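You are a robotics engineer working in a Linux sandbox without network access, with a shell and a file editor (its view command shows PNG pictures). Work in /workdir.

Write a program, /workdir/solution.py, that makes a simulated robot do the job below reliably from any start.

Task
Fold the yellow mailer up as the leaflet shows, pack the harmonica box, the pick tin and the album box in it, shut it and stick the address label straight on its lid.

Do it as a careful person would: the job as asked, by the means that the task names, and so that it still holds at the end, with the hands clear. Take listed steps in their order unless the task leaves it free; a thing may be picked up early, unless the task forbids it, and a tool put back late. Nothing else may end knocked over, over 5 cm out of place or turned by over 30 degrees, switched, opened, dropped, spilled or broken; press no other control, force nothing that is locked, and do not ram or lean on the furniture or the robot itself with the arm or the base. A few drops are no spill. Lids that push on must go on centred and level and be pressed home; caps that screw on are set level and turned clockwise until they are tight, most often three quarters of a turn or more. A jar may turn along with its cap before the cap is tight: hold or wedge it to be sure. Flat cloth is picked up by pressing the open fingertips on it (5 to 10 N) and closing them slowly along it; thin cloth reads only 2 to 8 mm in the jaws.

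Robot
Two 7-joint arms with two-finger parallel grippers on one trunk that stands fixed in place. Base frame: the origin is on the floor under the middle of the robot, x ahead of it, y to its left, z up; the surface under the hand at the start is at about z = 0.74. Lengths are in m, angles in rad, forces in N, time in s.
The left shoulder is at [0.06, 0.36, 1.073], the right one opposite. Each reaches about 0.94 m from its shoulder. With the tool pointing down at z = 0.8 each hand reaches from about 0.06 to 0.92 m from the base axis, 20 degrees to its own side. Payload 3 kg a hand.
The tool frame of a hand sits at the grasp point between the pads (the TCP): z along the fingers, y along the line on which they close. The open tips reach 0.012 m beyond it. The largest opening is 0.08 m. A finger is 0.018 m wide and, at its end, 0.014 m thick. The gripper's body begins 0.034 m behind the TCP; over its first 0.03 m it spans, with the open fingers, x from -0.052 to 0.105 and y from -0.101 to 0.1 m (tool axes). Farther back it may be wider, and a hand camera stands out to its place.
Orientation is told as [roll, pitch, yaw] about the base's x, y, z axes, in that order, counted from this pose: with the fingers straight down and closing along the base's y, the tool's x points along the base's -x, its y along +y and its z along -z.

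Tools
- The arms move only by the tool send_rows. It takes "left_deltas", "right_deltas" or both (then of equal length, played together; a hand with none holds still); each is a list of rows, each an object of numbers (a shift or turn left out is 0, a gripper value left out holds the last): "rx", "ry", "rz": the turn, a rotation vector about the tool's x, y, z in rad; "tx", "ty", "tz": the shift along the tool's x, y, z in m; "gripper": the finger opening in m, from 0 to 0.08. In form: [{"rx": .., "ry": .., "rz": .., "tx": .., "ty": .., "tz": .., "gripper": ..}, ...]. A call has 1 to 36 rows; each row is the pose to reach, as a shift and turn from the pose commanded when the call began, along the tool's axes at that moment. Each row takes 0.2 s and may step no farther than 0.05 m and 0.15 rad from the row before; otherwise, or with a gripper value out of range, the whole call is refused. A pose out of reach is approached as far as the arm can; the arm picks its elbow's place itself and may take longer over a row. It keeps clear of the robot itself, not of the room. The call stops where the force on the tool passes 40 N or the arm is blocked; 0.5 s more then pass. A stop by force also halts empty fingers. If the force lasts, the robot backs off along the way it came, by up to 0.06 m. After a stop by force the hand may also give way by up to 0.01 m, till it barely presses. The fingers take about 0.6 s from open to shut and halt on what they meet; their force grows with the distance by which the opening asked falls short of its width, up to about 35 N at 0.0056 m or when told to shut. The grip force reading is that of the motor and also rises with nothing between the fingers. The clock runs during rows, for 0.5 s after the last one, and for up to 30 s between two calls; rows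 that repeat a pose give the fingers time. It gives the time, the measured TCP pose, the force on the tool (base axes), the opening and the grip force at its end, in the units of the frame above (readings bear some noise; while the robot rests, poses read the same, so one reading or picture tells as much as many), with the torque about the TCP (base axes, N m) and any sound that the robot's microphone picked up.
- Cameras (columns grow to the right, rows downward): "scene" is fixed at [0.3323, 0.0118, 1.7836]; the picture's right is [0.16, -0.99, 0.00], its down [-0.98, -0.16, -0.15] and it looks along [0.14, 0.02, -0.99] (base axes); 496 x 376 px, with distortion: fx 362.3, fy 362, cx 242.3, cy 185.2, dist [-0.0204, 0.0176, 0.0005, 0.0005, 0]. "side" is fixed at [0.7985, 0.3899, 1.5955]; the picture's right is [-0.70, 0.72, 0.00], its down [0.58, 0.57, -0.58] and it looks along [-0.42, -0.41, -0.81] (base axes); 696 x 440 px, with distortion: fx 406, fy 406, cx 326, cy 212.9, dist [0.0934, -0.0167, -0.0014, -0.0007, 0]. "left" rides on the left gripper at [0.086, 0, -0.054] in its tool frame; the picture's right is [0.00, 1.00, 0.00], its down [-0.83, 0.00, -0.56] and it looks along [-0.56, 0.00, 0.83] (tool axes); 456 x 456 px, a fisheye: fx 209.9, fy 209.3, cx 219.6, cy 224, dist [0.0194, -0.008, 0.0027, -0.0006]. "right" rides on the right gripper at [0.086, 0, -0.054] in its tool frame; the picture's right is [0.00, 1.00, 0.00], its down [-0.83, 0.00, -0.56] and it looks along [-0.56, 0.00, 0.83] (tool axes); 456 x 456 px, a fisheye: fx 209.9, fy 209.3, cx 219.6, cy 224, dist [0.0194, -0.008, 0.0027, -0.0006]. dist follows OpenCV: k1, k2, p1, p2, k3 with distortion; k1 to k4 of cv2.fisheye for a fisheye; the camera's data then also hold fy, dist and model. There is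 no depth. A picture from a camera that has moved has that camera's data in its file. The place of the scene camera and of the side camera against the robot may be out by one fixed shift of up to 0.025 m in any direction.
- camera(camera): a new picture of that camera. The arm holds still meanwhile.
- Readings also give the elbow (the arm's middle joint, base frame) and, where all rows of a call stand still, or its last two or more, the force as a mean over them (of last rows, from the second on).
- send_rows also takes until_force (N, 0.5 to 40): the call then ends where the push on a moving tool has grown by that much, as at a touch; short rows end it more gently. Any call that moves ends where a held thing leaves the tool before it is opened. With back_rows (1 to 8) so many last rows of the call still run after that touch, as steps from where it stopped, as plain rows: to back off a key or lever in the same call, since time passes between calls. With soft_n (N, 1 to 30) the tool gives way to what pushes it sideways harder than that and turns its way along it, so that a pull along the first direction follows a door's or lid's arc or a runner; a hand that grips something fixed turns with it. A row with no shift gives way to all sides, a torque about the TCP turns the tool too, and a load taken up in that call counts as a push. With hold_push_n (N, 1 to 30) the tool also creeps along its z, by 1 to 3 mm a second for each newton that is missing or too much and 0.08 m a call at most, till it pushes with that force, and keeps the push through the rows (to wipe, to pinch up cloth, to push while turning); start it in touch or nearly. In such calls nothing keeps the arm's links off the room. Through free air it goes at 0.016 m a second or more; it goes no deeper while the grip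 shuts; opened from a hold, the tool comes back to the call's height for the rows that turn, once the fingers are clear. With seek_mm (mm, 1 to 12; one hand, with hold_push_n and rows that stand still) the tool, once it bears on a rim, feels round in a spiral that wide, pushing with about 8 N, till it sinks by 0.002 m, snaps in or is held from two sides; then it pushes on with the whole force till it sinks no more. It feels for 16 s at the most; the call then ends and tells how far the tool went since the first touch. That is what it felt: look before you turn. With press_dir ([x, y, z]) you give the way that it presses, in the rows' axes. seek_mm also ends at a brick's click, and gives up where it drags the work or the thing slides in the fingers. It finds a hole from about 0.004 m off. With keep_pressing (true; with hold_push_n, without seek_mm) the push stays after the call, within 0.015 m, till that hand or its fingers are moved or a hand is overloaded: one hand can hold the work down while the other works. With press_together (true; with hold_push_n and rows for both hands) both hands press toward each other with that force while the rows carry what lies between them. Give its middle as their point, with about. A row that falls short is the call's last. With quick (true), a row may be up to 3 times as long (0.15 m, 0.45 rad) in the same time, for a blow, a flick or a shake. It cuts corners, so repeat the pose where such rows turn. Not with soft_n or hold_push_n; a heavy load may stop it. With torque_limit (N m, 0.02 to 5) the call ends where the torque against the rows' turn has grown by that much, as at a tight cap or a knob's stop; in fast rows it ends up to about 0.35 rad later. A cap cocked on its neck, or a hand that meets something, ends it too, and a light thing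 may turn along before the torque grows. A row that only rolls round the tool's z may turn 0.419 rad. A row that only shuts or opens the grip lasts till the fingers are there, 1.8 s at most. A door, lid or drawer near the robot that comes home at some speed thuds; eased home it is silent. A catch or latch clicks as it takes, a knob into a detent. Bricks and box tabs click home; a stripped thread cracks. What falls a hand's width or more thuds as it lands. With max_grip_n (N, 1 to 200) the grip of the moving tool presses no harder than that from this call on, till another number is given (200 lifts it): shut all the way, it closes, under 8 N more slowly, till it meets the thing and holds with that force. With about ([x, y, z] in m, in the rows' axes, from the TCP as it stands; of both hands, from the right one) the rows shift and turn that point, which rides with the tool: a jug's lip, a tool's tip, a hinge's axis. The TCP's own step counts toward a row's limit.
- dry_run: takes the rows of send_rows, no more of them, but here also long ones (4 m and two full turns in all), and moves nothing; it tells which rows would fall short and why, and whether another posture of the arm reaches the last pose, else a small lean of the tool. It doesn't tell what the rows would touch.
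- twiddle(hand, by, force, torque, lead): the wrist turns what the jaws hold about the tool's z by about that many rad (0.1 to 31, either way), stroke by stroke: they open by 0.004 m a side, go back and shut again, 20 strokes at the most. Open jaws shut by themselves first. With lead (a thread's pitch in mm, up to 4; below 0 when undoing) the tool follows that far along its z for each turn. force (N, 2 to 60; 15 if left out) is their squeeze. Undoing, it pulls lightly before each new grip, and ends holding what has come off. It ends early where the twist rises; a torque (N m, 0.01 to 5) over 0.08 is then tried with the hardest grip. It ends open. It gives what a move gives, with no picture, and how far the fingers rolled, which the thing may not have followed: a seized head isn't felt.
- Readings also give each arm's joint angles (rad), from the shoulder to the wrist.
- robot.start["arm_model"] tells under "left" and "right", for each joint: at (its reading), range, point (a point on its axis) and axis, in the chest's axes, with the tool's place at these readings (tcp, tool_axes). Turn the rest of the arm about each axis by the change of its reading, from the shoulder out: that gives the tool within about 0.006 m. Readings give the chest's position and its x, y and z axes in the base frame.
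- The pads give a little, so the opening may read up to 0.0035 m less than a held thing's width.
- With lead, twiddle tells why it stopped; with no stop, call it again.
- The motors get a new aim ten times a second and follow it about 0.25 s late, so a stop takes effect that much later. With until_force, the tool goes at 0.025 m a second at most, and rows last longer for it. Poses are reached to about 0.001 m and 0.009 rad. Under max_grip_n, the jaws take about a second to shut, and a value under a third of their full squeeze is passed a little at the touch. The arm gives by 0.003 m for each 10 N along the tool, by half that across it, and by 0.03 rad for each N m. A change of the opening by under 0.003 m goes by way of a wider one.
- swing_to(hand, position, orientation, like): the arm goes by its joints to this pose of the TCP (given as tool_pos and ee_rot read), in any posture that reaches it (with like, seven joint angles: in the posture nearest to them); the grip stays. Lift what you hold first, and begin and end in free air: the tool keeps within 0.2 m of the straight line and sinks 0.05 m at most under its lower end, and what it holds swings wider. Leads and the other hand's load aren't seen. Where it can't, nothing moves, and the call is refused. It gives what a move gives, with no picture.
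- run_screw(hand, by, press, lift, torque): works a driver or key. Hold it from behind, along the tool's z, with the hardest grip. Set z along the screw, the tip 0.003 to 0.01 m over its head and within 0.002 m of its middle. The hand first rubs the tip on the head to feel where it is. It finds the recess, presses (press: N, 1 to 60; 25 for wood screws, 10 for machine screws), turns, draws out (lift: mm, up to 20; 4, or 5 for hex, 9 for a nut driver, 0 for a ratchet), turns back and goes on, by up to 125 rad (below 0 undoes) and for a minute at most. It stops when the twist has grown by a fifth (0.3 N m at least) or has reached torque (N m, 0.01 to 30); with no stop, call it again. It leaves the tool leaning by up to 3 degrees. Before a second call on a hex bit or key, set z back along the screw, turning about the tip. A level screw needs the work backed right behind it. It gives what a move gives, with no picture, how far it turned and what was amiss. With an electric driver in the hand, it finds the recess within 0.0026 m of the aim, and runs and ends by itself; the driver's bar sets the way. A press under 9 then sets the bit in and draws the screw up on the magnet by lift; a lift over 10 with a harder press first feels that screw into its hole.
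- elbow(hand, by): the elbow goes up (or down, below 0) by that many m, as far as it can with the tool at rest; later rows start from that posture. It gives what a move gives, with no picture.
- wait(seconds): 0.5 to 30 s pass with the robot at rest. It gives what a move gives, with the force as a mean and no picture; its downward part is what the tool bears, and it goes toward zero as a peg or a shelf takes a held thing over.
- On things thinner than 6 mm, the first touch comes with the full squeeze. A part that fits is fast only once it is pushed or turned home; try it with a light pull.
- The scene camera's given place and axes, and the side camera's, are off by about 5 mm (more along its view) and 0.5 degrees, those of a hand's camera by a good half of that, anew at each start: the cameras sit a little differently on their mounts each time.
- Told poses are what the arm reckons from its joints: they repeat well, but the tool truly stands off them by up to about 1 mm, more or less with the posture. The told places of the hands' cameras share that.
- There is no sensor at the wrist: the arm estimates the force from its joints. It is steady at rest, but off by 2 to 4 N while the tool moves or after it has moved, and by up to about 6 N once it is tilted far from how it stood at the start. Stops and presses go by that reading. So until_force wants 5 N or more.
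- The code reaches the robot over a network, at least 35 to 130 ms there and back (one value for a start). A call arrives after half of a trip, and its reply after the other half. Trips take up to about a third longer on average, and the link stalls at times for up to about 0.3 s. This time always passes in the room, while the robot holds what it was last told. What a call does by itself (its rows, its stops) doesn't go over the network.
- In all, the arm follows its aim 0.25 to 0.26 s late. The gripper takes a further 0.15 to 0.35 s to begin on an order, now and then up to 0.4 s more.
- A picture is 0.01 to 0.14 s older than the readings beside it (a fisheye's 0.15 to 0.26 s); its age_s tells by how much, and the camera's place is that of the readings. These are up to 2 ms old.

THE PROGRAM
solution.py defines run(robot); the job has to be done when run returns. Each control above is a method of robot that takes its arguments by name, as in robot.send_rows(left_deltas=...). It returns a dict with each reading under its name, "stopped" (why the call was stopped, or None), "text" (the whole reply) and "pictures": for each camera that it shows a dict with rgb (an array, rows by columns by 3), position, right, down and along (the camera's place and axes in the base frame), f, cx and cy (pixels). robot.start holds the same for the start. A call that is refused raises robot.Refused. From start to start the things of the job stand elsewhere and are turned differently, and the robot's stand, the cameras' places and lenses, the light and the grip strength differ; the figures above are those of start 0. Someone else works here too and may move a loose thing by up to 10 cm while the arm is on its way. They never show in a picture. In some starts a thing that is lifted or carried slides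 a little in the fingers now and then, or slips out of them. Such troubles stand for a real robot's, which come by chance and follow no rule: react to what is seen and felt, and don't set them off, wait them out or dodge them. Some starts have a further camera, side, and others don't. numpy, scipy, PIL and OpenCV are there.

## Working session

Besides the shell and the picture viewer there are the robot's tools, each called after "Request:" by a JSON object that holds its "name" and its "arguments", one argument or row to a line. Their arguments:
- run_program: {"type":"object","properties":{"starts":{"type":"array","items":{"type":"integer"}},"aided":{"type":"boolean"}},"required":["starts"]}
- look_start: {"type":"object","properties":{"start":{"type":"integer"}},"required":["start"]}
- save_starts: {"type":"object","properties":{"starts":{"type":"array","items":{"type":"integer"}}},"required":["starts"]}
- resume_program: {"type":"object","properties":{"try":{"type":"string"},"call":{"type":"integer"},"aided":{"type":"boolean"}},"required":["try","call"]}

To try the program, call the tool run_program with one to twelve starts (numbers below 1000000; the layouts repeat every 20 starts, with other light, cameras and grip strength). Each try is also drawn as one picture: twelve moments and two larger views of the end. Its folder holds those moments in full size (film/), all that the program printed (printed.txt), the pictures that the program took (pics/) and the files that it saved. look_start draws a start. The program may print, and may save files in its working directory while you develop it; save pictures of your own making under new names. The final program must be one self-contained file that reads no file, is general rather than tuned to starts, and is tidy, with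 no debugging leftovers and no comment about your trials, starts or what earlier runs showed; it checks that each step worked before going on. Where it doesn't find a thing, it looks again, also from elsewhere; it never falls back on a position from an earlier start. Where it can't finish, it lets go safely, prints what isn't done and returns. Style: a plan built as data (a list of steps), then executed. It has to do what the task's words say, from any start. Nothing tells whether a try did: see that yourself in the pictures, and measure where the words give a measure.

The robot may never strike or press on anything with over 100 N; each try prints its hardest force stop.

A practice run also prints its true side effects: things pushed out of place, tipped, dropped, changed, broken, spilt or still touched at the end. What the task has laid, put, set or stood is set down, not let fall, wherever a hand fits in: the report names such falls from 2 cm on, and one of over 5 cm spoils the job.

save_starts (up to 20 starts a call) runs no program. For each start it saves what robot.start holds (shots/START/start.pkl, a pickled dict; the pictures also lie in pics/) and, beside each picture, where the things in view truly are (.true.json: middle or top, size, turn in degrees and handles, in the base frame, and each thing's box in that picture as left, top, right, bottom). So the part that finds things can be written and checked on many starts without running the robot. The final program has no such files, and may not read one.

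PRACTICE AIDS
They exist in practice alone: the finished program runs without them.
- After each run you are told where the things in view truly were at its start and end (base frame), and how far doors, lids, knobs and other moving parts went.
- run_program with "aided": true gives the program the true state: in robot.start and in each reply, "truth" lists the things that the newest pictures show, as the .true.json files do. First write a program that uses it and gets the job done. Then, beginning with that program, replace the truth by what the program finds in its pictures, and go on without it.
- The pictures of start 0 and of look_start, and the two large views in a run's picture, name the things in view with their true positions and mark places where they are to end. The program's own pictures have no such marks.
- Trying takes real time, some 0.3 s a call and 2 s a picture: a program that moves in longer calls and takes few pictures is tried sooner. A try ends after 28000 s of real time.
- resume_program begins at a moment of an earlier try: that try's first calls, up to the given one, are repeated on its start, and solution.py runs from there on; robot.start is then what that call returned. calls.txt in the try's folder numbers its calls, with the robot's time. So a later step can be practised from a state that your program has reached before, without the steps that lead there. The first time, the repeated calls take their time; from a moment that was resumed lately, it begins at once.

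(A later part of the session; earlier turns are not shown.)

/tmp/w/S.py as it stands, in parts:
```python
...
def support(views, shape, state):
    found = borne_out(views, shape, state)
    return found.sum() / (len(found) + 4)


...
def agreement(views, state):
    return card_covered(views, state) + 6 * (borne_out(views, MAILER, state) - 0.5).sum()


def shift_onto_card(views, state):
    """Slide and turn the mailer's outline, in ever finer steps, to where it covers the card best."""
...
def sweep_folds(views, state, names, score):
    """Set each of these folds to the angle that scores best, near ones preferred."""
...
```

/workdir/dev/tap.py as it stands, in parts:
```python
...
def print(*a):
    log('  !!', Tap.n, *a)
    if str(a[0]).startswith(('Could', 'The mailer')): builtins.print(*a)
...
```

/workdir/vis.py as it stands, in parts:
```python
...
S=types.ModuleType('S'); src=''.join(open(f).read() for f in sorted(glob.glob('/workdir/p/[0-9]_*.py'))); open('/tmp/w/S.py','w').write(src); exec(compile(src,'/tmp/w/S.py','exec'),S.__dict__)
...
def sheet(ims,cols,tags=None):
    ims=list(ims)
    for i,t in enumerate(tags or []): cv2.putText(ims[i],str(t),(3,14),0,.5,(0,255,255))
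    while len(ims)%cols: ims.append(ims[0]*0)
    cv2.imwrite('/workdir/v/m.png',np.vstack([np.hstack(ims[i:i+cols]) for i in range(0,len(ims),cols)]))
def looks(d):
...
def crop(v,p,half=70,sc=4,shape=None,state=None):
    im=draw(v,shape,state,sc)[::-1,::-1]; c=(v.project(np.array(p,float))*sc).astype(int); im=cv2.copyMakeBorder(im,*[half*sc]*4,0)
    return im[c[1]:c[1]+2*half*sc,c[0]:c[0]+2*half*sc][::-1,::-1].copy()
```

```bash
cd /workdir; cat p/4_room.py p/5_job.py p/9_plan.py
```

```text
# ---------------------------------------------------------------- room to work

BLANK_MIDDLE = (0, 55, 0)
BLANK = [plate.corners for plate in MAILER.plates.values()]
HAND = [rectangle(-35, 35, -112, 112), rectangle(-125, 125, -30, 30)]

# A station is a place of the mailer: where the arms like it, how far from there they still manage, the yaws
# that do, what must lie on the table, and the room that the mailer and the hands take up near the table.
Station = namedtuple("Station", "best limits yaws footing room")


def circle(x, y, radius):
    return np.transpose(cos_sin(np.arange(0, 360, 15))) * radius + (x, y)


STATIONS = {
    "walls": Station((460, 0), (430, 540, -150, 90), [180], rectangle(-100, 190, -150, 130),
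                     [circle(0, 55, 260), rectangle(-125, 125, -270, 330)]),
    "sides": Station((500, -30), (480, 560, -200, 90), [-90], rectangle(-200, 200, -90, 90),
                     [circle(0, 0, 200), rectangle(-335, 335, -115, 140), rectangle(-375, 375, -50, 40),
                      rectangle(-40, 40, 0, 270)]),
    "lid": Station((470, -40), (430, 540, -200, 60), [180], rectangle(-110, 110, -90, 110),
                   [rectangle(-150, 150, -260, 270)]),
}


def ground(outlines, frames, margin=0):
    """A map of the ground that outlines cover in any of the frames."""
    bare = np.ones(MAP.shape[:2], np.uint8)
    for frame in frames:
        for outline in outlines:
            cells = (frame.world(np.c_[outline, np.zeros(len(outline))])[:, :2] - MAP_CORNER) / CELL
            cv2.fillPoly(bare, [np.round(cells[:, ::-1]).astype(np.int32)], 0)
    return cv2.distanceTransform(bare, cv2.DIST_L2, 5) <= margin / CELL


def item_ground(items, margin):
    covers = [ground([SHAPES[name].plates[name].corners], [Frame.of(state)], margin) for name, state in items.items()]
    return np.any(covers + [np.zeros(MAP.shape[:2])], 0)


def frames_between(start, goal, pivot=(0, 0, 0), count=8):
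    return [start.toward(goal, part, pivot) for part in np.linspace(0, 1, count + 1)]


def find_obstacles(views, table, mailer, items, label):
    """A map of what stands on the table besides the mailer and the things to pack."""
    free = (from_above(views, "table", 0) > 0.15) | ground(BLANK, [Frame.of(mailer)], 12) | item_ground(items, 20)
    things = cv2.morphologyEx(cv2.erode(table, np.ones((7, 7))) * ~free, cv2.MORPH_OPEN, np.ones((7, 7)))
    return (things > 0) | ground([FEEDER, LABEL.plates["label"].corners], [Frame.of(label)], 5)


def place_station(station, table, obstacles):
    """The frame of a station that keeps clear of the obstacles and is easiest on the arms."""
    x, y = np.moveaxis(MAP, -1, 0)
    x0, x1, y0, y1 = station.limits
    effort = np.where((x >= x0) & (x <= x1) & (y >= y0) & (y <= y1), np.linalg.norm(MAP - station.best, axis=2), np.inf)
    crowding = np.clip(1 - cv2.distanceTransform(np.uint8(~obstacles), cv2.DIST_L2, 5) * CELL / 35, 0, 1) ** 2
    costs = [effort + 3 * abs(yaw - station.yaws[0]) + 10 * correlate(crowding, stencil(station.room, yaw, 400))
             + 5 * correlate(1 - table, stencil([station.footing], yaw, 400)) for yaw in station.yaws]
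    turn, row, column = np.unravel_index(np.argmin(costs), np.shape(costs))
    return Frame(*MAP[row, column], station.yaws[turn])


def blank_route(start, goal):
    """The flat blank first slides to the station, where it has room to turn."""
    middle = goal.world(BLANK_MIDDLE) - start.axes @ BLANK_MIDDLE
    there = Frame(*middle[:2], start.yaw)
    return frames_between(start, there, count=4) + frames_between(there, goal, BLANK_MIDDLE, 24)[1:]


def work_ground(stations):
    """A map of the ground that the things to pack must keep off from the first station on."""
    walls, sides = stations["walls"], stations["sides"]
    return (ground(BLANK + [rectangle(-70, 70, -200, 0)], [walls], 15)
            | ground([rectangle(-238, 238, -58, 58), rectangle(-140, 140, -90, 90)], frames_between(walls, sides), 15)
            | ground([rectangle(-285, 285, -70, 135), rectangle(-195, 195, -150, 240)], [sides]))


def parking_place(name, table, taken, obstacles, others, liked):
    """The frame nearest to a liked spot where the right hand can set an item down and take it up again."""
    length, width = ITEMS[name][:2]
    body = [SHAPES[name].plates[name].corners]
    fingers = [rectangle(-14, 14, -width / 2 - 30, width / 2 + 30)]
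    jaws = [rectangle(-14, 14, -52, 52)]
    occupied = item_ground(others, 6)
    barred = (cv2.erode(table, np.ones((7, 7))) == 0) | taken | occupied | ground(jaws, map(Frame.of, others.values()))
    distance = np.where(np.abs(reach(RIGHT, MAP) - 525) < 235, np.linalg.norm(MAP - liked, axis=2), np.inf)
    yaws = range(180, 360, 15)
    costs = [distance + 1e4 * sum(correlate(image, stencil(outlines, yaw, 140)) for image, outlines in
                                  ((barred, body), (occupied, fingers), (obstacles, HAND))) for yaw in yaws]
    turn, row, column = np.unravel_index(np.argmin(costs), np.shape(costs))
    need(costs[turn][row, column] < 5e3, f"there is no room to put the {name} aside")
    return Frame(*MAP[row, column], yaws[turn])


# ---------------------------------------------------------------- what the robot knows

class Job:
    """The arms, and where the pictures last showed each thing."""

    def __init__(self, robot):
        self.arms = Arms(robot)
        self.mounts = {hand: np.zeros(6) for hand in HANDS}
        self.mailer = self.label = self.table = self.obstacles = self.carried_to = None
        self.views, self.items, self.stations = [], {}, {}
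        self.soft, self.latched, self.stowed = set(), set(), set()
        self.label_pressed = False

    @property
    def box(self):
        return Frame.of(self.mailer)

    def fold(self, name):
        return self.mailer.get(name, 0)

    def view(self, hand):
        picture = self.arms.robot.camera(camera=hand)["pictures"][hand]
        return View(hand, picture, self.arms.pose(hand), self.mounts[hand])

    def stand_aside(self, hand):
        self.arms.stand(hand, 160, 630 * SIDE[hand])

    def stand_alone(self, hand, point):
        """Bring one hand high over a point, with the other out of its way."""
        self.stand_aside(OTHER[hand])
        self.arms.stand(hand, *within_reach(hand, point, 400, 500))

    def watch(self, x, y):
        """Look down on a spot with both hands."""
        self.arms.rise()
        spots = {hand: (np.clip(x - 50, 400, 600), y + 180 * SIDE[hand]) for hand in HANDS}
        for hand in sorted(HANDS, key=lambda h: np.linalg.norm(self.arms.aim[h].point[:2] - spots[OTHER[h]])):
            self.arms.stand(hand, *spots[hand])
        self.arms.play([{hand: self.arms.aim[hand]._replace(opening=0) for hand in HANDS}] * 2)
        self.views = [self.view(hand) for hand in HANDS]
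        return self.views

    def search(self, spot, find):
        """Look at a spot, and from around it if need be, till find(views) gives something."""
        views = []
        for shift in ((0, 0), (110, -120), (110, 120), (-60, 0)):
            views += self.watch(*(spot[:2] + np.array(shift)))
            found = find(views)
            if found:
                self.views = views
                return found
        return None

    def look(self, hoped):
        """Find the mailer again, where hoped gives the folds that have been worked on."""
        locked = {f"{side} {part}" for side in self.latched for part in ("outer", "top", "inner")} - set(hoped)
        self.soft -= locked
        before = {**self.mailer, **dict.fromkeys(locked, 90)}
        place = self.carried_to or self.box
        guesses = [{**before, **hoped, "x": place.x, "y": place.y, "yaw": place.yaw}, before]
        found = self.search(place.world((0, 30, 0)), lambda views: track_mailer(views, guesses, hoped, self.soft))
        need(found, "the mailer is not to be seen")
        self.mailer, self.carried_to = found, None
        self.soft.update(hoped)

    def has_left(self, name):
        """Whether the last pictures show bare table or card where an item lay."""
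        bare = from_above(self.views, "table", 10) + 0.5 * from_above(self.views, "yellow", 10) * (self.fold("front") < 10)
        return bare[item_ground({name: self.items[name]}, 0)].mean() > 0.4

    def find_again(self, name):
        """Find an item outside the mailer, in the last pictures or in more, and tell whether that worked."""
        table = self.table * ~ground([rectangle(-80, 80, -50, 50)] * len(self.latched), [self.box])
        find = partial(find_item, name=name, table=table)
        found = find(self.views) or self.search(Frame.of(self.items.get(name, self.mailer)).origin * (1, 0.5, 0), find)
        self.items.update({name: found} if found else {})
        return bool(found)


def survey(job):
    """Find everything, true up the hand cameras on the blank's outline, and lay out the stations."""
    arms = job.arms
    blank = job.search(np.array([500, 0]), find_blank)
    need(blank, "the mailer is not to be seen")
    views, middle = list(job.views), Frame.of(blank).world(BLANK_MIDDLE)
    job.stand_aside(RIGHT)
    for hand in HANDS:
        for x, y, azimuth in ((0, 70, 90), (70, 20, 0)):
            arms.move({hand: WORLD(middle + (x, y * SIDE[hand], 210), down(azimuth * SIDE[hand]))}, hold=2)
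            views.append(job.view(hand))
        arms.rise()
        job.stand_aside(hand)
    job.mailer = fit(views, MAILER, blank, {"x": 20, "y": 20, "yaw": 10}, (8, 4, 2.5, 2.5), job.mounts)
    need(all(support([view], MAILER, job.mailer) > 0.6 for view in views[-4:]), "the pictures of the blank disagree")
    job.views, job.table = views, find_table(views)
    arms.table_corner = MAP[job.table > 0].min(0)
    for name in ITEMS:
        need(job.find_again(name), f"the {name} is not to be seen")
    job.label = find_label(views) or job.search(np.array([550, 150]), find_label)
    need(job.label, "the label is not to be seen")
    job.obstacles = find_obstacles(views, job.table, job.mailer, job.items, job.label)
    job.stations = {name: place_station(station, job.table, job.obstacles) for name, station in STATIONS.items()}


def surveyed(job):
    return bool(job.stations)


def at_station(job, name):
    return job.box.near(job.stations[name], 25, 8)



# ---------------------------------------------------------------- the plan

# A step is done when its folds rest between their least and most angles and its check holds.
# The steps that it needs are seen to before each try, since things may have been moved meanwhile.
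Step = namedtuple("Step", "name act needs folds check", defaults=[(), {}, None])
Fold = namedtuple("Fold", "usual least most", defaults=[-180, 180])
TRIES = 6


def mailer_at(name):
    return Step(f"bring the mailer to where its {name} can be worked on", partial(bring_mailer, name=name),
                check=partial(at_station, name=name))


ROOM = Step("make room", clear_the_way, check=way_is_clear)
FOR_WALLS, FOR_SIDES = (ROOM, mailer_at("walls")), (ROOM, mailer_at("sides"))
FOR_PACKING, FOR_LID = [mailer_at("sides")], [mailer_at("lid")]

PLAN = [
    Step("find the things", survey, check=surveyed),
    Step("raise the front wall", raise_front_wall, FOR_WALLS, {"front": Fold(75, 50, 110)}),
    Step("crease the back wall", break_back_crease, FOR_WALLS, {"back": Fold(28, 16, 110), "front": Fold(72)}),
    Step("raise the back wall", raise_back_wall, FOR_WALLS,
         {"back": Fold(78, 66, 100), "left back ear": Fold(0), "right back ear": Fold(0)}),
    Step("square the front wall", square_front_wall, FOR_WALLS,
         {"front": Fold(92, 85, 110), "left front ear": Fold(-26), "right front ear": Fold(-26)}),
    *[Step(f"fold in the {side} ears", partial(fold_ears, hand=side), FOR_SIDES,
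           {"back": Fold(70), f"{side} front ear": Fold(94, 72, 115), f"{side} back ear": Fold(86, 72, 115)})
      for side in HANDS],
    *[Step(f"roll the {side} side wall", partial(roll_side, hand=side), FOR_SIDES,
           {"back": Fold(84), f"{side} outer": Fold(90, 82, 98), f"{side} top": Fold(90), f"{side} inner": Fold(90)},
           lambda job, side=side: side in job.latched) for side in HANDS],
    *[Step(f"fold in the {side} wing", partial(fold_wing, hand=side), FOR_SIDES, {f"{side} wing": Fold(97, 85, 125)})
      for side in HANDS],
    Step("crease the lid and its flap", bend_lid_back, FOR_SIDES, {"lid": Fold(-48, -64, -35), "flap": Fold(52)}),
    *[Step(f"pack the {name}", partial(pack, name=name), FOR_PACKING, check=partial(packed, name=name))
      for name in ITEMS],
    Step("raise the lid", raise_lid, FOR_LID, {"lid": Fold(-6, -20, 20)}),
    Step("shut the lid", shut_lid, FOR_LID, {"lid": Fold(92, 86, 100), "flap": Fold(88)}),
    Step("lay the label on the lid", lay_label, FOR_LID, check=label_on_lid),
    Step("press the label down", press_label, check=labelled),
]


def is_done(job, step):
    return (all(fold.least <= job.fold(name) <= fold.most for name, fold in step.folds.items())
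            and (step.check is None or step.check(job)))


def let_go(job):
    """Set down what the hands hold, ease the jaws and back out; a hand that holds the card goes last."""
    arms = job.arms
    low = [hand for hand in HANDS if arms.aim[hand].point[2] < HIGH]
    for hand in sorted(low, key=arms.pinches_card):
        with suppress(Setback, arms.robot.Refused):
            width = arms.pose(hand).opening
            if width > arms.aim[hand].opening + 25:
                arms.set_down(hand, 4)
            if width > arms.aim[hand].opening + 1:
                arms.grip(hand, min(80, max(30, width + 12)), max_grip_n=200)
            arms.move({hand: shifted(arms.aim[hand], -60 * arms.aim[hand].axes[:, 2])}, 10)


def attempt(job, name, act):
    """Act, and let go if that goes wrong."""
    try:
        act(job)
        return True
    except (Setback, job.arms.robot.Refused) as trouble:
        print(f"{name}: {trouble}")
        let_go(job)
        return False


def carry_out(job, step):
    """Try a step till the pictures show it done."""
    look = partial(Job.look, hoped={name: fold.usual for name, fold in step.folds.items()})
    for _ in range(TRIES):
        if is_done(job, step):
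            return
        for needed in step.needs:
            carry_out(job, needed)
        attempt(job, step.name, step.act)
        need(not surveyed(job) or any(attempt(job, "look", look) for _ in range(2)), "the mailer is lost from sight")
    need(is_done(job, step), f"{TRIES} tries to {step.name} failed")


def run(robot):
    job = Job(robot)
    for number, step in enumerate(PLAN):
        try:
            carry_out(job, step)
        except (Setback, robot.Refused) as trouble:
            let_go(job)
            print(f"Could not {step.name}: {trouble}")
            print("Not done: " + "; ".join(left.name for left in PLAN[number:]))
            return
    print("The mailer is folded, packed, shut and labelled.")
```

```bash
cd /workdir; for s in 206 210 209; do echo "--- $s"; cut -c1-170 runs/033_start$s/log.txt | tail -32; done; echo; echo --- 208; cut -c1-170 runs/033_start208/log.txt | head -14
```

```text
--- 206
== 30 make room t=49
  look 92  | sup 0.97 
== 92 bring the mailer to where its walls can  t=173
  look 104 x=451 y=-52 yaw=-180 | sup 0.97 
== 104 raise the front wall t=207
    110 raise_front_wall:960 F 0 1 stopped in row 3 (right hand): the force on the tool passed its limit at 40 N (the readings are from after the  
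  !! 110 raise the front wall: stopped in row 3 (right hand): the force on the tool passed its limit at 40 N (the readings are from after the stop); the commanded pose is
  look 118  | sup 0.97 
== 118 raise the front wall t=234
    126 raise_front_wall:962 F 1 2 stopped in row 9 (right hand): the force on the tool passed its limit at 40 N (the readings are from after the  
  !! 126 raise the front wall: stopped in row 9 (right hand): the force on the tool passed its limit at 40 N (the readings are from after the stop); the commanded pose is
  look 134 x=454 y=-76 front=13 | sup 0.97 
== 134 raise the front wall t=268
    140 raise_front_wall:960 F 0 2 stopped in row 3 (right hand): the force on the tool passed its limit at 40 N (the readings are from after the  
  !! 140 raise the front wall: stopped in row 3 (right hand): the force on the tool passed its limit at 40 N (the readings are from after the stop); the commanded pose is
  look 148  | sup 0.97 
== 148 bring the mailer to where its walls can  t=296
  look 159 y=-54 | sup 0.97 
== 159 raise the front wall t=322
  look 175 front=75 | sup 0.98 
== 175 crease the back wall t=362
  look 193 front=67 back=31 | sup 0.96 
== 193 raise the back wall t=410
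  look 207 y=-50 back=78 lbe=-8 | sup 0.94 lbe+4
== 207 square the front wall t=451
  look 221 y=-53 front=92 lfe=-28 lbe=-1 rfe=-28 | sup 0.90 
== 221 bring the mailer to where its sides can  t=494
  !! 253 look: the mailer is not to be seen
  !! 273 look: the mailer is not to be seen
  !! 273 Could not fold in the left ears: the mailer is lost from sight
  !! 273 Not done: fold in the left ears; fold in the right ears; roll the left side wall; roll the right side wall; fold in the left wing; fold in the right wing; crease
end 273 cpu 44
--- 210
== 1 find the things t=1
  look 30 x=495 y=-134 yaw=50 | sup 0.97 
  stations {'walls': (528, -148, 180), 'sides': (480, -200, -90), 'lid': (448, -64, 180)} label [675, 128, -81]
== 30 make room t=52
  look 62  | sup 0.97 
== 62 bring the mailer to where its walls can  t=109
  look 74 x=568 y=-168 yaw=131 | sup 0.97 
== 74 bring the mailer to where its walls can  t=142
  look 85 x=529 y=-148 yaw=180 | sup 0.97 
== 85 raise the front wall t=166
  look 101 y=-155 front=72 | sup 0.98 
== 101 crease the back wall t=207
  look 119 front=68 back=31 | sup 0.97 
== 119 raise the back wall t=256
  look 133 y=-151 yaw=-179 back=78 lbe=-7 | sup 0.97 
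== 133 square the front wall t=298
  look 147 y=-155 front=91 lfe=-23 lbe=-1 rfe=-23 | sup 0.95 
== 147 bring the mailer to where its sides can  t=342
  !! 179 look: the mailer is not to be seen
  !! 199 look: the mailer is not to be seen
  !! 199 Could not fold in the left ears: the mailer is lost from sight
  !! 199 Not done: fold in the left ears; fold in the right ears; roll the left side wall; roll the right side wall; fold in the left wing; fold in the right wing; crease
end 199 cpu 39
--- 209
  look 102 y=-7 front=74 | sup 0.98 
== 102 crease the back wall t=211
  look 120 front=67 back=30 | sup 0.97 
== 120 raise the back wall t=261
  look 134 y=-4 back=79 lbe=-9 | sup 0.96 lbe+6
== 134 square the front wall t=303
  look 148 y=-7 front=92 lfe=-27 lbe=-1 rfe=-27 | sup 0.92 
== 148 bring the mailer to where its sides can  t=346
  look 165 x=480 y=-68 yaw=-90 back=75 | sup 0.96 
== 165 fold in the left ears t=383
  look 186 back=64 lfe=93 lbe=85 | sup 0.96 
== 186 fold in the right ears t=446
  look 207 rfe=93 rbe=83 | sup 0.95 
== 207 roll the left side wall t=511
    231 press:1166 F 30 2   
    232 press:1166 F 31 2  click, click 
  look 245 back=89 lo=90 lt=88 li=92 lfe=90 lbe=90 | sup 0.94 lt-35 li+40
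== 245 roll the right side wall t=605
    266 press:1166 F 1 21  click, click 
  look 279 x=484 ro=90 rt=90 ri=90 rfe=90 rbe=90 | sup 0.91 rt-41 ri+46 rfe+5 rbe-4
== 279 fold in the left wing t=691
  look 295 lw=96 | sup 0.88 rfe+5
== 295 fold in the right wing t=733
  look 311 rw=97 | sup 0.90 rfe+5
== 311 crease the lid and its flap t=773
  look 331 lid=-48 flap=52 | sup 0.88 rfe+5
== 331 pack the pick tin t=823
  !! 368 look: the mailer is not to be seen
  !! 388 look: the mailer is not to be seen
  !! 388 Could not pack the pick tin: the mailer is lost from sight
  !! 388 Not done: pack the pick tin; pack the album box; pack the harmonica box; raise the lid; shut the lid; lay the label on the lid; press the label down
end 388 cpu 61

--- 208
== 1 find the things t=1
  look 30 x=405 y=11 yaw=-77 | sup 0.97 
  stations {'walls': (476, 0, 180), 'sides': (492, -36, -90), 'lid': (472, -40, 180)} label [643, 382, -62]
== 30 make room t=52
  !! 63 make room: the pick tin is not in the jaws
  look 71  | sup 0.98 
== 71 make room t=128
  look 91  | sup 0.98 
== 91 bring the mailer to where its walls can  t=166
    93 slide_blank:927 F 1 4 stopped in row 18 (left hand): the force on the tool passed its limit at 40 N (the readings are from after the  
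  !! 93 bring the mailer to where its walls can be worked on: stopped in row 18 (left hand): the force on the tool passed its limit at 40 N (the readings are from after t
  look 102 y=7 | sup 0.98 
== 102 bring the mailer to where its walls can  t=187
  look 114 x=475 y=0 yaw=-179 | sup 0.97 
```

```bash
cd /workdir; cat tl.py vis.py; cat dev/tap.py; cat mk.sh build.sh; cat fa.py
```

```text
"tl.py runs.. : replay the tracker on recorded looks"
import sys,time; from vis import *
sh=lambda n:''.join(w[0] for w in n.split()) if ' ' in n else n
for d in sys.argv[1:]:
    o=[]
    for n,l in looks(d).items():
        V=l['views']()[:2]; b=l['before']; t=l['true']; p=l['place'] or (b['x'],b['y'],b['yaw']); t0=time.process_time()
        f=S.track_mailer(V,[{**b,**l['hoped'],**dict(zip(('x','y','yaw'),p))},b],l['hoped'],l['soft'])
        e=' '.join('%s%+.0f'%(sh(k),S.wrap(f.get(k,0)-v)) for k,v in t.items() if abs(S.wrap(f.get(k,0)-v))>(1.6 if k in('x','y','yaw') else 4)) if f else 'LOST'
        s=S.support(V,S.MAILER,f or t)
        if e or s<.8: o.append('%d: %.2f %s'%(n,s,e))
    print(d[5:],' | '.join(o))
"offline access to the program parts + recorded pictures"
import glob,sys,types,numpy as np,cv2,json,os
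sys.path.insert(0,'/workdir'); import data
S=types.ModuleType('S'); src=''.join(open(f).read() for f in sorted(glob.glob('/workdir/p/[0-9]_*.py'))); open('/tmp/w/S.py','w').write(src); exec(compile(src,'/tmp/w/S.py','exec'),S.__dict__)
np.set_printoptions(precision=2,suppress=True,linewidth=200)
def tool(r,h): return S.Pose(np.array(r[h+'_tool_pos'])*1000-S.TABLE,S.Rotation.from_euler('xyz',r[h+'_ee_rot']).as_matrix()@S.down(180),r[h+'_gripper_width']*1000)
def views(d,mounts=None):
    F=data.files(d); V=[]; last=None; k=0
    for r in data.replies(d):
        if 'left_tool_pos' in r: last=r
        elif 'taken' in r and last:
            f=F[k]; k+=1; h=f[:-4].split('_')[-1]
            if h in S.HANDS:
                v=S.View(h,data.load(f),tool(last,h),mounts[h] if mounts else np.zeros(6)); v.file=f; v.truth={t['name']:t for t in r.get('truth',[])}; V.append(v)
    return V
def true(t): return dict(x=t['centre'][0]*1000,y=t['centre'][1]*1000,yaw=t['yaw'])
def diff(a,b,p=360): return np.array([a['x']-b['x'],a['y']-b['y'],S.wrap(a['yaw']-b['yaw'],p)])
def draw(v,shape=None,state=None,sc=2,gain=1.4):
    im=cv2.resize(np.clip(v.lens['rgb'][:,:,::-1]*gain*(0.5+0.5*v.valid[...,None]),0,255).astype(np.uint8),None,fx=sc,fy=sc,interpolation=cv2.INTER_CUBIC)
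    if shape:
        m=S.match_edges(v,shape,state,2.5); rim=np.vstack(shape.rims(state)); e=S.misses(m,rim)
        for p,ok in zip(v.project(rim[m.index]+m.offset),(abs(e)<1.5)&(m.strength>.5)): cv2.circle(im,tuple(np.round(((p+.5)*sc-.5)*16).astype(int)),20,(255,255,0) if ok else (255,0,255),-1,shift=4)
    return im[::-1,::-1].copy()
def sheet(ims,cols,tags=None):
    ims=list(ims)
    for i,t in enumerate(tags or []): cv2.putText(ims[i],str(t),(3,14),0,.5,(0,255,255))
    while len(ims)%cols: ims.append(ims[0]*0)
    cv2.imwrite('/workdir/v/m.png',np.vstack([np.hstack(ims[i:i+cols]) for i in range(0,len(ims),cols)]))
def looks(d):
    "recorded looks of a run with their views"
    R={r['n']:r for r in data.replies(d)}; F=data.files(d); k=0; last=None; P={}
    for n,r in R.items():
        if 'left_tool_pos' in r: last=r
        for h in r['shown']: P[n]=(h,F[k],last); k+=1
    L=[json.loads(l) for l in open(d+'/looks.jsonl')]
    for l in L: l['views']=(lambda l=l:[S.View(P[n][0],data.load(P[n][1]),tool(P[n][2],P[n][0]),np.array(l['mounts'][P[n][0]])) for n in P if l['n0']<n<=l['n'] and P[n][0] in S.HANDS])
    return {l['n']:l for l in L}
def crop(v,p,half=70,sc=4,shape=None,state=None):
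    im=draw(v,shape,state,sc)[::-1,::-1]; c=(v.project(np.array(p,float))*sc).astype(int); im=cv2.copyMakeBorder(im,*[half*sc]*4,0)
    return im[c[1]:c[1]+2*half*sc,c[0]:c[0]+2*half*sc][::-1,::-1].copy()


# ================================================================ development hooks
import json, pickle, builtins, time, traceback, base64, zlib
USE_TRUTH, RESUME, STOP_AFTER, FIRST = False, None, None, None
_log = open('log.txt', 'w')
np.set_printoptions(precision=1, suppress=True, linewidth=200)
def log(*a): builtins.print(*a, file=_log, flush=True)
def print(*a):
    log('  !!', Tap.n, *a)
    if str(a[0]).startswith(('Could', 'The mailer')): builtins.print(*a)
def short(n): return ''.join(w[0] for w in n.split()) if ' ' in n else n
NAMES = {'front wall': 'front', 'back wall': 'back', 'lid': 'lid', 'tuck flap': 'flap'}
for _s in HANDS:
    NAMES.update({f'{_s} outer wall': f'{_s} outer', f'{_s} wall top': f'{_s} top', f'{_s} inner wall': f'{_s} inner',
                  f'{_s} front ear': f'{_s} front ear', f'{_s} back ear': f'{_s} back ear', f'{_s} lid wing': f'{_s} wing'})
class Tap:
    n, T, pics = 0, {}, 0
    def __init__(s, robot): s.r, s.start, s.Refused = robot, robot.start, robot.Refused; Tap.T.update({t['name']: t for t in robot.start.get('truth', [])})
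    def __getattr__(s, name):
        def call(**k):
            fr = [f for f in traceback.extract_stack()[:-1] if f.name not in ('play', 'move', 'travel', 'grip', 'pinch_card', 'wait', 'swing', 'stand', '<listcomp>')][-1]
            Tap.n += 1
            r = getattr(s.r, name)(**k)
            Tap.T.update({t['name']: t for t in r.get('truth', [])})
            d = {a: v for a, v in r.items() if a not in ('pictures', 'text', 'arm_model')}
            heard = re.search(r'heard: (.*)', r['text'])
            d.update(n=Tap.n, call=name, at=f'{fr.name}:{fr.lineno}', heard=heard and heard[1], text=r['text'][:600] if 'out of reach' in r['text'] else '', shown=list(r.get('pictures') or ()))
            open('replies.jsonl', 'a').write(json.dumps(d, default=str) + '\n')
            F = [np.linalg.norm(r.get(h + '_ft_force', 0)) for h in HANDS]
            far = [l[:150] for l in r['text'].split('\n') if 'out of reach' in l]
            if r['stopped'] or heard or max(F) > 30 or far:
                log('   ', Tap.n, d['at'], 'F %d %d' % tuple(F), (r['stopped'] or '')[:110], heard[1] if heard else '', far[:1] or '')
            return r
        return call
def true_mailer():
    m = Tap.T.get('yellow mailer')
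    if m:
        return dict(x=m['centre'][0] * 1000, y=m['centre'][1] * 1000, yaw=m['yaw'],
                    **{v: Tap.T['yellow mailer ' + k]['now'] for k, v in NAMES.items() if 'yellow mailer ' + k in Tap.T})
_look, _shown = Job.look, {}
def look(job, hoped):
    before, place, t0, n0 = job.mailer, job.carried_to, time.process_time(), Tap.n
    rec = dict(before=before, hoped=hoped, soft=sorted(job.soft), mounts={h: list(m) for h, m in job.mounts.items()}, n0=n0, place=place and (place.x, place.y, place.yaw))
    if USE_TRUTH:
        search = job.search
        job.search = lambda spot, find: find(job.watch(*spot[:2]))
    try:
        _look(job, hoped); found = job.mailer
    except Setback:
        found = None
        if not USE_TRUTH: raise
    finally:
        job.__dict__.pop('search', None)
        t = true_mailer(); rec.update(true=t, n=Tap.n, found=job.mailer)
        open('looks.jsonl', 'a').write(json.dumps(rec, default=float) + '\n')
    s = t or found
    text = ' '.join('%s=%d' % (short(k), round(v)) for k, v in s.items() if abs(v - _shown.get(k, 0)) > 2.5); _shown.update({k: v for k, v in s.items() if abs(v - _shown.get(k, 0)) > 2.5})
    err = 'LOST' if not found else 'sup %.2f ' % support(job.views, MAILER, found) + (' '.join('%s%+.0f' % (short(k), wrap(found.get(k, 0) - v)) for k, v in t.items() if abs(wrap(found.get(k, 0) - v)) > (1.5 if k in ('x', 'y', 'yaw') else 4)) if t else '')
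    log('  look', Tap.n, text, '|', err)
    if USE_TRUTH:
        job.mailer, job.carried_to = t, None; job.soft.update(hoped)
Job.look = look
_carry_out, _init, _run = carry_out, Job.__init__, run
def pack_state(job):
    d = {k: v for k, v in job.__dict__.items() if k not in ('arms', 'views')}
    d['stations'] = {k: (f.x, f.y, f.yaw) for k, f in job.stations.items()}
    return zlib.compress(pickle.dumps(d))
def carry_out(job, step):
    act = step.act
    def logged(job):
        log('==', Tap.n, step.name[:40], 't=%d' % job.arms.reading['time_s']); act(job)
    if step.needs and not job.carried_to: open('state_%d_%s.pkl' % (Tap.n, step.name.replace(' ', '_')), 'wb').write(pack_state(job))
    _carry_out(job, step._replace(act=logged))
    if step.act is survey:
        log('  stations', {k: (int(f.x), int(f.y), f.yaw) for k, f in job.stations.items()}, 'label', [round(job.label[k]) for k in ('x', 'y', 'yaw')])
    if STOP_AFTER and step.name.startswith(STOP_AFTER): raise SystemError
def init(job, robot):
    _init(job, robot)
    if RESUME:
        job.__dict__.update(pickle.loads(zlib.decompress(base64.b64decode(RESUME))))
        job.stations = {k: Frame(*v) for k, v in job.stations.items()}
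        job.arms.table_corner = MAP[job.table > 0].min(0)
        job.look({})
Job.__init__ = init
def run(robot):
    if FIRST: del PLAN[:[s.name.replace(' ', '_') for s in PLAN].index(FIRST)]
    try: _run(Tap(robot))
    except SystemError: pass
    except Exception: log(traceback.format_exc()); builtins.print('CRASH')
    log('end', Tap.n, 'cpu %d' % time.process_time())
#!/bin/bash
# mk.sh 'python settings' [state file to resume from]
cd /workdir; cat p/[0-9]_*.py dev/tap.py > solution.py
if [ -n "$2" ]; then f=$(ls $2); b=$(basename "$f" .pkl); echo "RESUME='$(base64 -w0 "$f")'; FIRST=\"$(echo $b | cut -d_ -f3-)\"" >> solution.py; echo $f; fi
echo "$1" >> solution.py; python3 -m py_compile solution.py
#!/bin/bash
# build.sh [extra files] : p/*.py (+ extra) -> solution.py
cd /workdir; cat p/[0-9]_*.py "$@" > solution.py
"fa.py run from to : true fold angles per call"
import sys, json
d='runs/'+sys.argv[1]; a,b=int(sys.argv[2]),int(sys.argv[3]); old={}
def short(n): return ''.join(w[0] for w in n.split()[2:])
for l in open(d+'/replies.jsonl'):
    r=json.loads(l)
    if 'truth' not in r: continue
    s={}
    for t in r['truth']:
        if t['name']=='yellow mailer': s.update(x=t['centre'][0]*1000,y=t['centre'][1]*1000,yaw=t['yaw'])
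        elif t['name'].startswith('yellow mailer') and 'now' in t: s[short(t['name'])]=t['now']
    ch={k:v for k,v in s.items() if abs(v-old.get(k,0))>0.9}
    if a<=r['n']<=b:
        old.update(ch); print(r['n'],r['at'].split(':')[1],' '.join('%s=%.0f'%kv for kv in ch.items()), r['heard'] or '')
```

```bash
cd /workdir; cat p/7_pack.py p/8_label.py; cut -c1-170 runs/033_start208/log.txt | sed -n 14,24p
```

```text
# ---------------------------------------------------------------- the things to pack

LOW = 45


def grasp_pose(hand, frame, height, opening=None):
    """The jaws across an item that lies in this frame, whichever way round suits the wrist."""
    return min((frame((0, 0, height), down(azimuth), opening=opening) for azimuth in (0, 180)),
               key=lambda pose: abs(wrist_roll(hand, pose)))


def hand_for(frame, liked):
    """The liked hand if it reaches down to this spot, else the one that does better."""
    return min((liked, OTHER[liked]), key=lambda hand: max(abs(reach(hand, frame.origin) - 530), 240))


def holding(arms, hand, name):
    return abs(arms.pose(hand).opening - ITEMS[name].width + 1) < 4.5


def pick_up(job, name, hand, depth):
    """Look at an item from close above, grip it so deep and lift it over its like."""
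    arms, item = job.arms, ITEMS[name]
    job.stand_alone(hand, Frame.of(job.items[name]).origin)
    for _ in range(3):
        place = Frame.of(job.items[name])
        outward = within_reach(hand, place.origin, 320, 760) - place.origin[:2]
        arms.travel({hand: shifted(grasp_pose(hand, place, 85, 75), (*outward, 0))})
        arms.wait(0.5)
        found = find_item([job.view(hand)], name, job.table)
        need(found, f"the {name} is not where it was")
        job.items[name] = found
        if Frame.of(found).near(place, 15, 15, period=180):
            break
    azimuth = np.degrees(np.arctan2(*arms.aim[hand].axes[1::-1, 0]))
    place = Frame(found["x"], found["y"], azimuth + wrap(found["yaw"] - azimuth, 180))
    arms.move({hand: place((0, 0, item.height + 14), down(0), opening=item.width + 14)}, 20, hold=1)
    arms.move({hand: place((0, 0, item.height - depth), down(0))}, 5, until_force=12)
    arms.grip(hand, 0)
    need(holding(arms, hand, name), f"the {name} is not in the jaws")
    arms.move({hand: shifted(at_height(arms.aim[hand], LOW), (*(outward / 4), 0))}, 12)


def in_the_way(job):
    """The ground that the work needs, and the items that lie on it."""
    route = blank_route(job.box, job.stations["walls"]) if job.fold("front") < 45 else []
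    taken = work_ground(job.stations) | ground(BLANK, route, 15)
    return taken, [name for name in reversed(ITEMS) if (item_ground({name: job.items[name]}, 0) & taken).sum() > 12]


def way_is_clear(job):
    for name in filter(job.has_left, ITEMS):
        need(job.find_again(name), f"the {name} is not to be seen")
    return not in_the_way(job)[1]


def clear_the_way(job):
    """Put aside each item that lies where the mailer or the hands have to go."""
    arms = job.arms
    taken, names = in_the_way(job)
    for name in names:
        item = ITEMS[name]
        others = {other: state for other, state in job.items.items() if other != name}
        spot = parking_place(name, job.table, taken, job.obstacles, others, job.stations["sides"].world((250, 0, 0))[:2])
        hops = [(RIGHT, spot, 0)]
        if hand_for(Frame.of(job.items[name]), RIGHT) == LEFT:
            hops.insert(0, (LEFT, job.box, 3))
        for hand, goal, floor in hops:
            on_blank = (item_ground({name: job.items[name]}, 0) & ground(BLANK, [job.box])).sum() * CELL ** 2
            lifted = 3 * min(1, 2 * on_blank / (item.length * item.width))
            pick_up(job, name, hand, item.height - 4 - lifted)
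            arms.travel({hand: grasp_pose(hand, goal, LOW)}, 25)
            need(holding(arms, hand, name), f"the {name} slipped out")
            arms.move({hand: at_height(arms.aim[hand], floor + 5)}, 8)
            arms.grip(hand, item.width + 14)
            job.items[name] = {"x": goal.x, "y": goal.y, "yaw": goal.yaw}
            arms.rise()


# Where each item goes: x, the hand camera's azimuth, the hand's tilt, the fingertips' height and the grip's depth.
BERTHS = {"pick tin": (25, -90, 0, 29.5, 6), "album box": (-25, -90, 0, 29.5, 6), "harmonica box": (0, 0, 13, 40, 8)}


def pack(job, name):
    """Bring an item in from the side, low over the table, and set it as deep as the hand fits."""
    arms = job.arms
    place = Frame.of(job.items[name])
    side = np.sign(job.box.local(place.origin)[0])
    hand = hand_for(place, RIGHT if side > 0 else LEFT)
    x, azimuth, tilt, height, depth = BERTHS[name]
    axes = rx(tilt) @ down(azimuth if hand == RIGHT else 180 - azimuth)

    def above(x, z):
        return job.box((x, 1 - (z - height) * np.tan(np.radians(tilt)), z), axes)

    pick_up(job, name, hand, depth)
    arms.travel({hand: job.box((side * 215, -15, LOW), axes)}, 25)
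    need(holding(arms, hand, name), f"the {name} slipped out")
    arms.move({hand: [above(side * 170, 105), above(x, 105)]}, 20)
    need(holding(arms, hand, name), f"the {name} slipped out")
    job.stowed.add(name)
    arms.move({hand: above(x, height)}, 8)
    arms.grip(hand, ITEMS[name].width + 6)
    arms.move({hand: above(x, 120)}, 20)


def packed(job, name):
    """Whether the item shows inside the mailer, after it was let into it or is nowhere else to be seen."""
    if name not in job.stowed and (not job.has_left(name) or job.find_again(name)):
        return False
    inside = ground([rectangle(-70, 70, -45, 45)], [job.box])
    if from_above(job.views, ITEMS[name].colour, 25)[inside].sum() < 8 and job.find_again(name):
        job.stowed.discard(name)
        return False
    return True



# ---------------------------------------------------------------- the label
# The label bends between its thirds. One third juts out from the feeder and serves as a tab.

THIRD, BITE = 29.7, 9
LID_TOP = 75
LABEL_PLACE = (22, 1, 0)


def on_tab(frame, root, lift, pitch, opening=0):
    """The lower pad under the tab's edge, with the tab lifted about its root and the fingers pitched down."""
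    edge = root + rx(-lift) @ (0, -THIRD, 0)
    return frame(edge, rx(90 - pitch) @ down(0), (0, opening / 2, TIP[2] - BITE), opening)


def peel_label(job):
    """Look at the label from close by, lift its tab with one finger, pinch it and peel it off."""
    arms, pitch = job.arms, 45
    job.stand_alone(LEFT, Frame.of(job.label).origin)
    for _ in range(3):
        before = Frame.of(job.label)
        arms.travel({LEFT: before((0, 15, 170), down(-90))})
        arms.wait(0.5)
        found = find_label([job.view(LEFT)])
        need(found, "the label is not on its feeder")
        job.label, label = found, Frame.of(found)
        if label.near(before, 15, 15):
            break
    root = np.array([0, -THIRD / 2, FEEDER_TOP])
    under = on_tab(label, root, -14, pitch, 36)
    # Fingers that point away from the robot need the forearm rolled over and the elbow to one side.
    way = 1 if label.yaw + 90 + bearing(LEFT, label.origin) < -4 else -1
    arms.move({LEFT: at_height(arms.aim[LEFT], 240)})
    arms.swing(LEFT, at_height(under, 190), (1.3 * way, 0.8, -1.2 * way, 2.4, 2.2 * way, 0.6, 1.2 * way - 1.55))
    arms.move({LEFT: [shifted(under, label.axes @ shift) for shift in ((0, -18, 40), (0, -18, 0))]}, 20)
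    arms.move({LEFT: [under] + [on_tab(label, root, lift, pitch, opening)
                                for lift, opening in ((0, 34), (20, 24), (pitch, 8))]}, 3)
    arms.move({LEFT: on_tab(label, root, pitch, pitch)}, hold=5)
    need(holds_label(arms), "the label's tab is not in the jaws")
    peel = [(0, THIRD / 2, FEEDER_TOP) + rx(-angle) @ (0, -THIRD, 0) for angle in (15, 30, pitch)]
    arms.move({LEFT: [on_tab(label, spot, pitch, pitch) for spot in peel + [peel[-1] + (0, 5, 40)]]}, 4)
    arms.move({LEFT: at_height(arms.aim[LEFT], 260)}, 15)


def label_near(views, frame, height, pitch=0):
    """The state of the label at about this height and turn, or None."""
    white = cv2.morphologyEx(from_above(views, "white", height), cv2.MORPH_CLOSE, np.ones((5, 5)))
    near = np.linalg.norm(MAP - frame.origin[:2], axis=2) < 45
    guesses = match_outline(white, LABEL, frame.yaw + np.arange(-40, 41, 8), near)
    return best_fit(views, LABEL, [{**guess, "z": height, "pitch": pitch} for guess in guesses])


def holds_label(arms):
    return 0.15 < arms.pose(LEFT).opening < 1


def presser(frame, y, height):
    return frame((0, y, LID_TOP + height), rx(-55) @ down(-90), (-8, 0, 12), 0)


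def lay_label(job):
    """Line the label up over the lid, lay its far end down, hold that with the other hand and let the tab go."""
    arms, pitch = job.arms, 32
    grip = place = Frame(*job.box.world(LABEL_PLACE)[:2], job.box.yaw)

    def holding_at(height, opening=0, back=0):
        return on_tab(grip, (0, -THIRD / 2, LID_TOP + height) + rx(-pitch) @ (0, -back, 0), pitch, pitch, opening)

    if not holds_label(arms):
        peel_label(job)
    arms.stand(LEFT, *place.world((0, -100, 0))[:2])
    arms.stand(RIGHT, *place.world((0, 260, 0))[:2])
    arms.travel({LEFT: holding_at(50), RIGHT: presser(place, 75, 50)}, 20)
    for _ in range(3):
        arms.wait(0.5)
        view = job.view(RIGHT)
        held = label_near([view], place, LID_TOP + 41, -pitch - 3)
        need(held, "the label does not show in the jaws")
        need(Frame.of(shift_onto_card([view], job.mailer)).near(job.box, 18, 6), "the mailer has moved")
        landing = Frame(*Frame.of(held).world((0, 6.5, 0))[:2], held["yaw"])
        if landing.near(place, 2.5, 1.5):
            break
        grip = Frame(*place.world(landing.local(grip.origin))[:2], grip.yaw + place.yaw - landing.yaw)
        arms.move({LEFT: holding_at(50)}, 5)
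    arms.move({LEFT: holding_at(3)}, 4)
    arms.move({RIGHT: presser(place, THIRD, 8)}, 15)
    with suppress(Setback):
        arms.move({RIGHT: [presser(place, *spot) for spot in ((THIRD, -5), (THIRD, 5), (5, 5), (5, -5))]}, 1.5)
    arms.move({LEFT: [holding_at(3, 8)] * 4 + [holding_at(3, 8, 25)]}, 3)
    arms.move({LEFT: holding_at(40, 8, 120)})


def label_on_lid(job):
    return label_near(job.views, job.box, LID_TOP)


def press_label(job):
    """Press on each third of the label."""
    arms, found = job.arms, label_on_lid(job)
    need(found, "the label does not show on the lid")
    place = Frame.of(found)
    arms.travel({RIGHT: presser(place, THIRD, 25)})
    for y in (THIRD, 0, -THIRD):
        arms.move({RIGHT: presser(place, y, 5)}, 10)
        arms.move({RIGHT: presser(place, y, -6.5 + y / 20)}, 1.2, hold=3)
        need(arms.lag(RIGHT)[2] > 1.5, "the fingers do not meet the label")
        arms.move({RIGHT: presser(place, y, 8)}, 5)
    job.label_pressed = True


def labelled(job):
    found = job.label_pressed and label_on_lid(job)
    return found and abs(wrap(found["yaw"] - job.box.yaw)) < 8
  look 114 x=475 y=0 yaw=-179 | sup 0.97 
== 114 raise the front wall t=220
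  look 130 front=74 | sup 0.98 
== 130 crease the back wall t=261
  look 148 y=-5 front=61 back=31 | sup 0.59 y+8 back-31
== 148 crease the back wall t=310
  !! 151 crease the back wall: the front wall is not in the jaws
  look 159 x=484 y=-77 yaw=-175 front=52 back=25 | sup 0.67 y+3 front+6 back-18
== 159 bring the mailer to where its walls can  t=334
  !! 165 bring the mailer to where its walls can be worked on: the front wall is not in the jaws
  look 173 x=481 y=-132 yaw=180 front=61 | sup 0.96 
```

```bash
cd /workdir; mkdir -p /tmp/w; cat > /tmp/w/t1.py <<'E'
import sys; sys.path.insert(0,'/workdir')
from vis import *
ims=[]
for d,n in (('runs/033_start200',135),('runs/033_start208',148)):
    l=looks(d)[n]; V=l['views']()[:2]; t=l['true']; b=l['before']
    print({k:round(v,1) for k,v in t.items() if abs(v)>1}); print('found',{k:round(v,1) for k,v in l['found'].items() if abs(v)>1})
    print('true support',S.support(V,S.MAILER,t),S.agreement(V,t),S.agreement(V,l['found']))
    g={**b,**l['hoped']}
    s=S.shift_onto_card(V,g); print({k:round(v,1) for k,v in s.items()})
    s=S.sweep_folds(V,s,l['hoped'],S.card_covered); print({k:round(v,1) for k,v in s.items()})
    ims+=[crop(v,(t['x'],t['y']-50,0),110,2,S.MAILER,t) for v in V]
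sheet(ims,2)
E
python3 /tmp/w/t1.py
```

```text
{'x': 462.0, 'y': -32.0, 'yaw': 179.0, 'front': 61.7, 'back': 31.0}
found {'x': 461.6, 'y': -24.5, 'yaw': 179.4, 'front': 61.8}
true support 0.07340711 5529.226538085938 8832.477648925782
{'x': 449.4, 'y': -27.7, 'yaw': 179.3, 'front': 72, 'back': 28}
{'x': 449.4, 'y': -27.7, 'yaw': 179.3, 'front': np.int64(78), 'back': np.int64(-2)}
{'x': 476.0, 'y': -5.0, 'yaw': -179.0, 'front': 60.9, 'back': 31.0}
found {'x': 476.0, 'y': 3.4, 'yaw': 181.0, 'front': 62.2}
true support 0.073182434 5654.43203125 8910.026135253906
{'x': 461.1, 'y': -1.3, 'yaw': 180.7, 'front': 72, 'back': 28}
{'x': 461.1, 'y': -1.3, 'yaw': 180.7, 'front': np.int64(78), 'back': np.int64(-2)}
```

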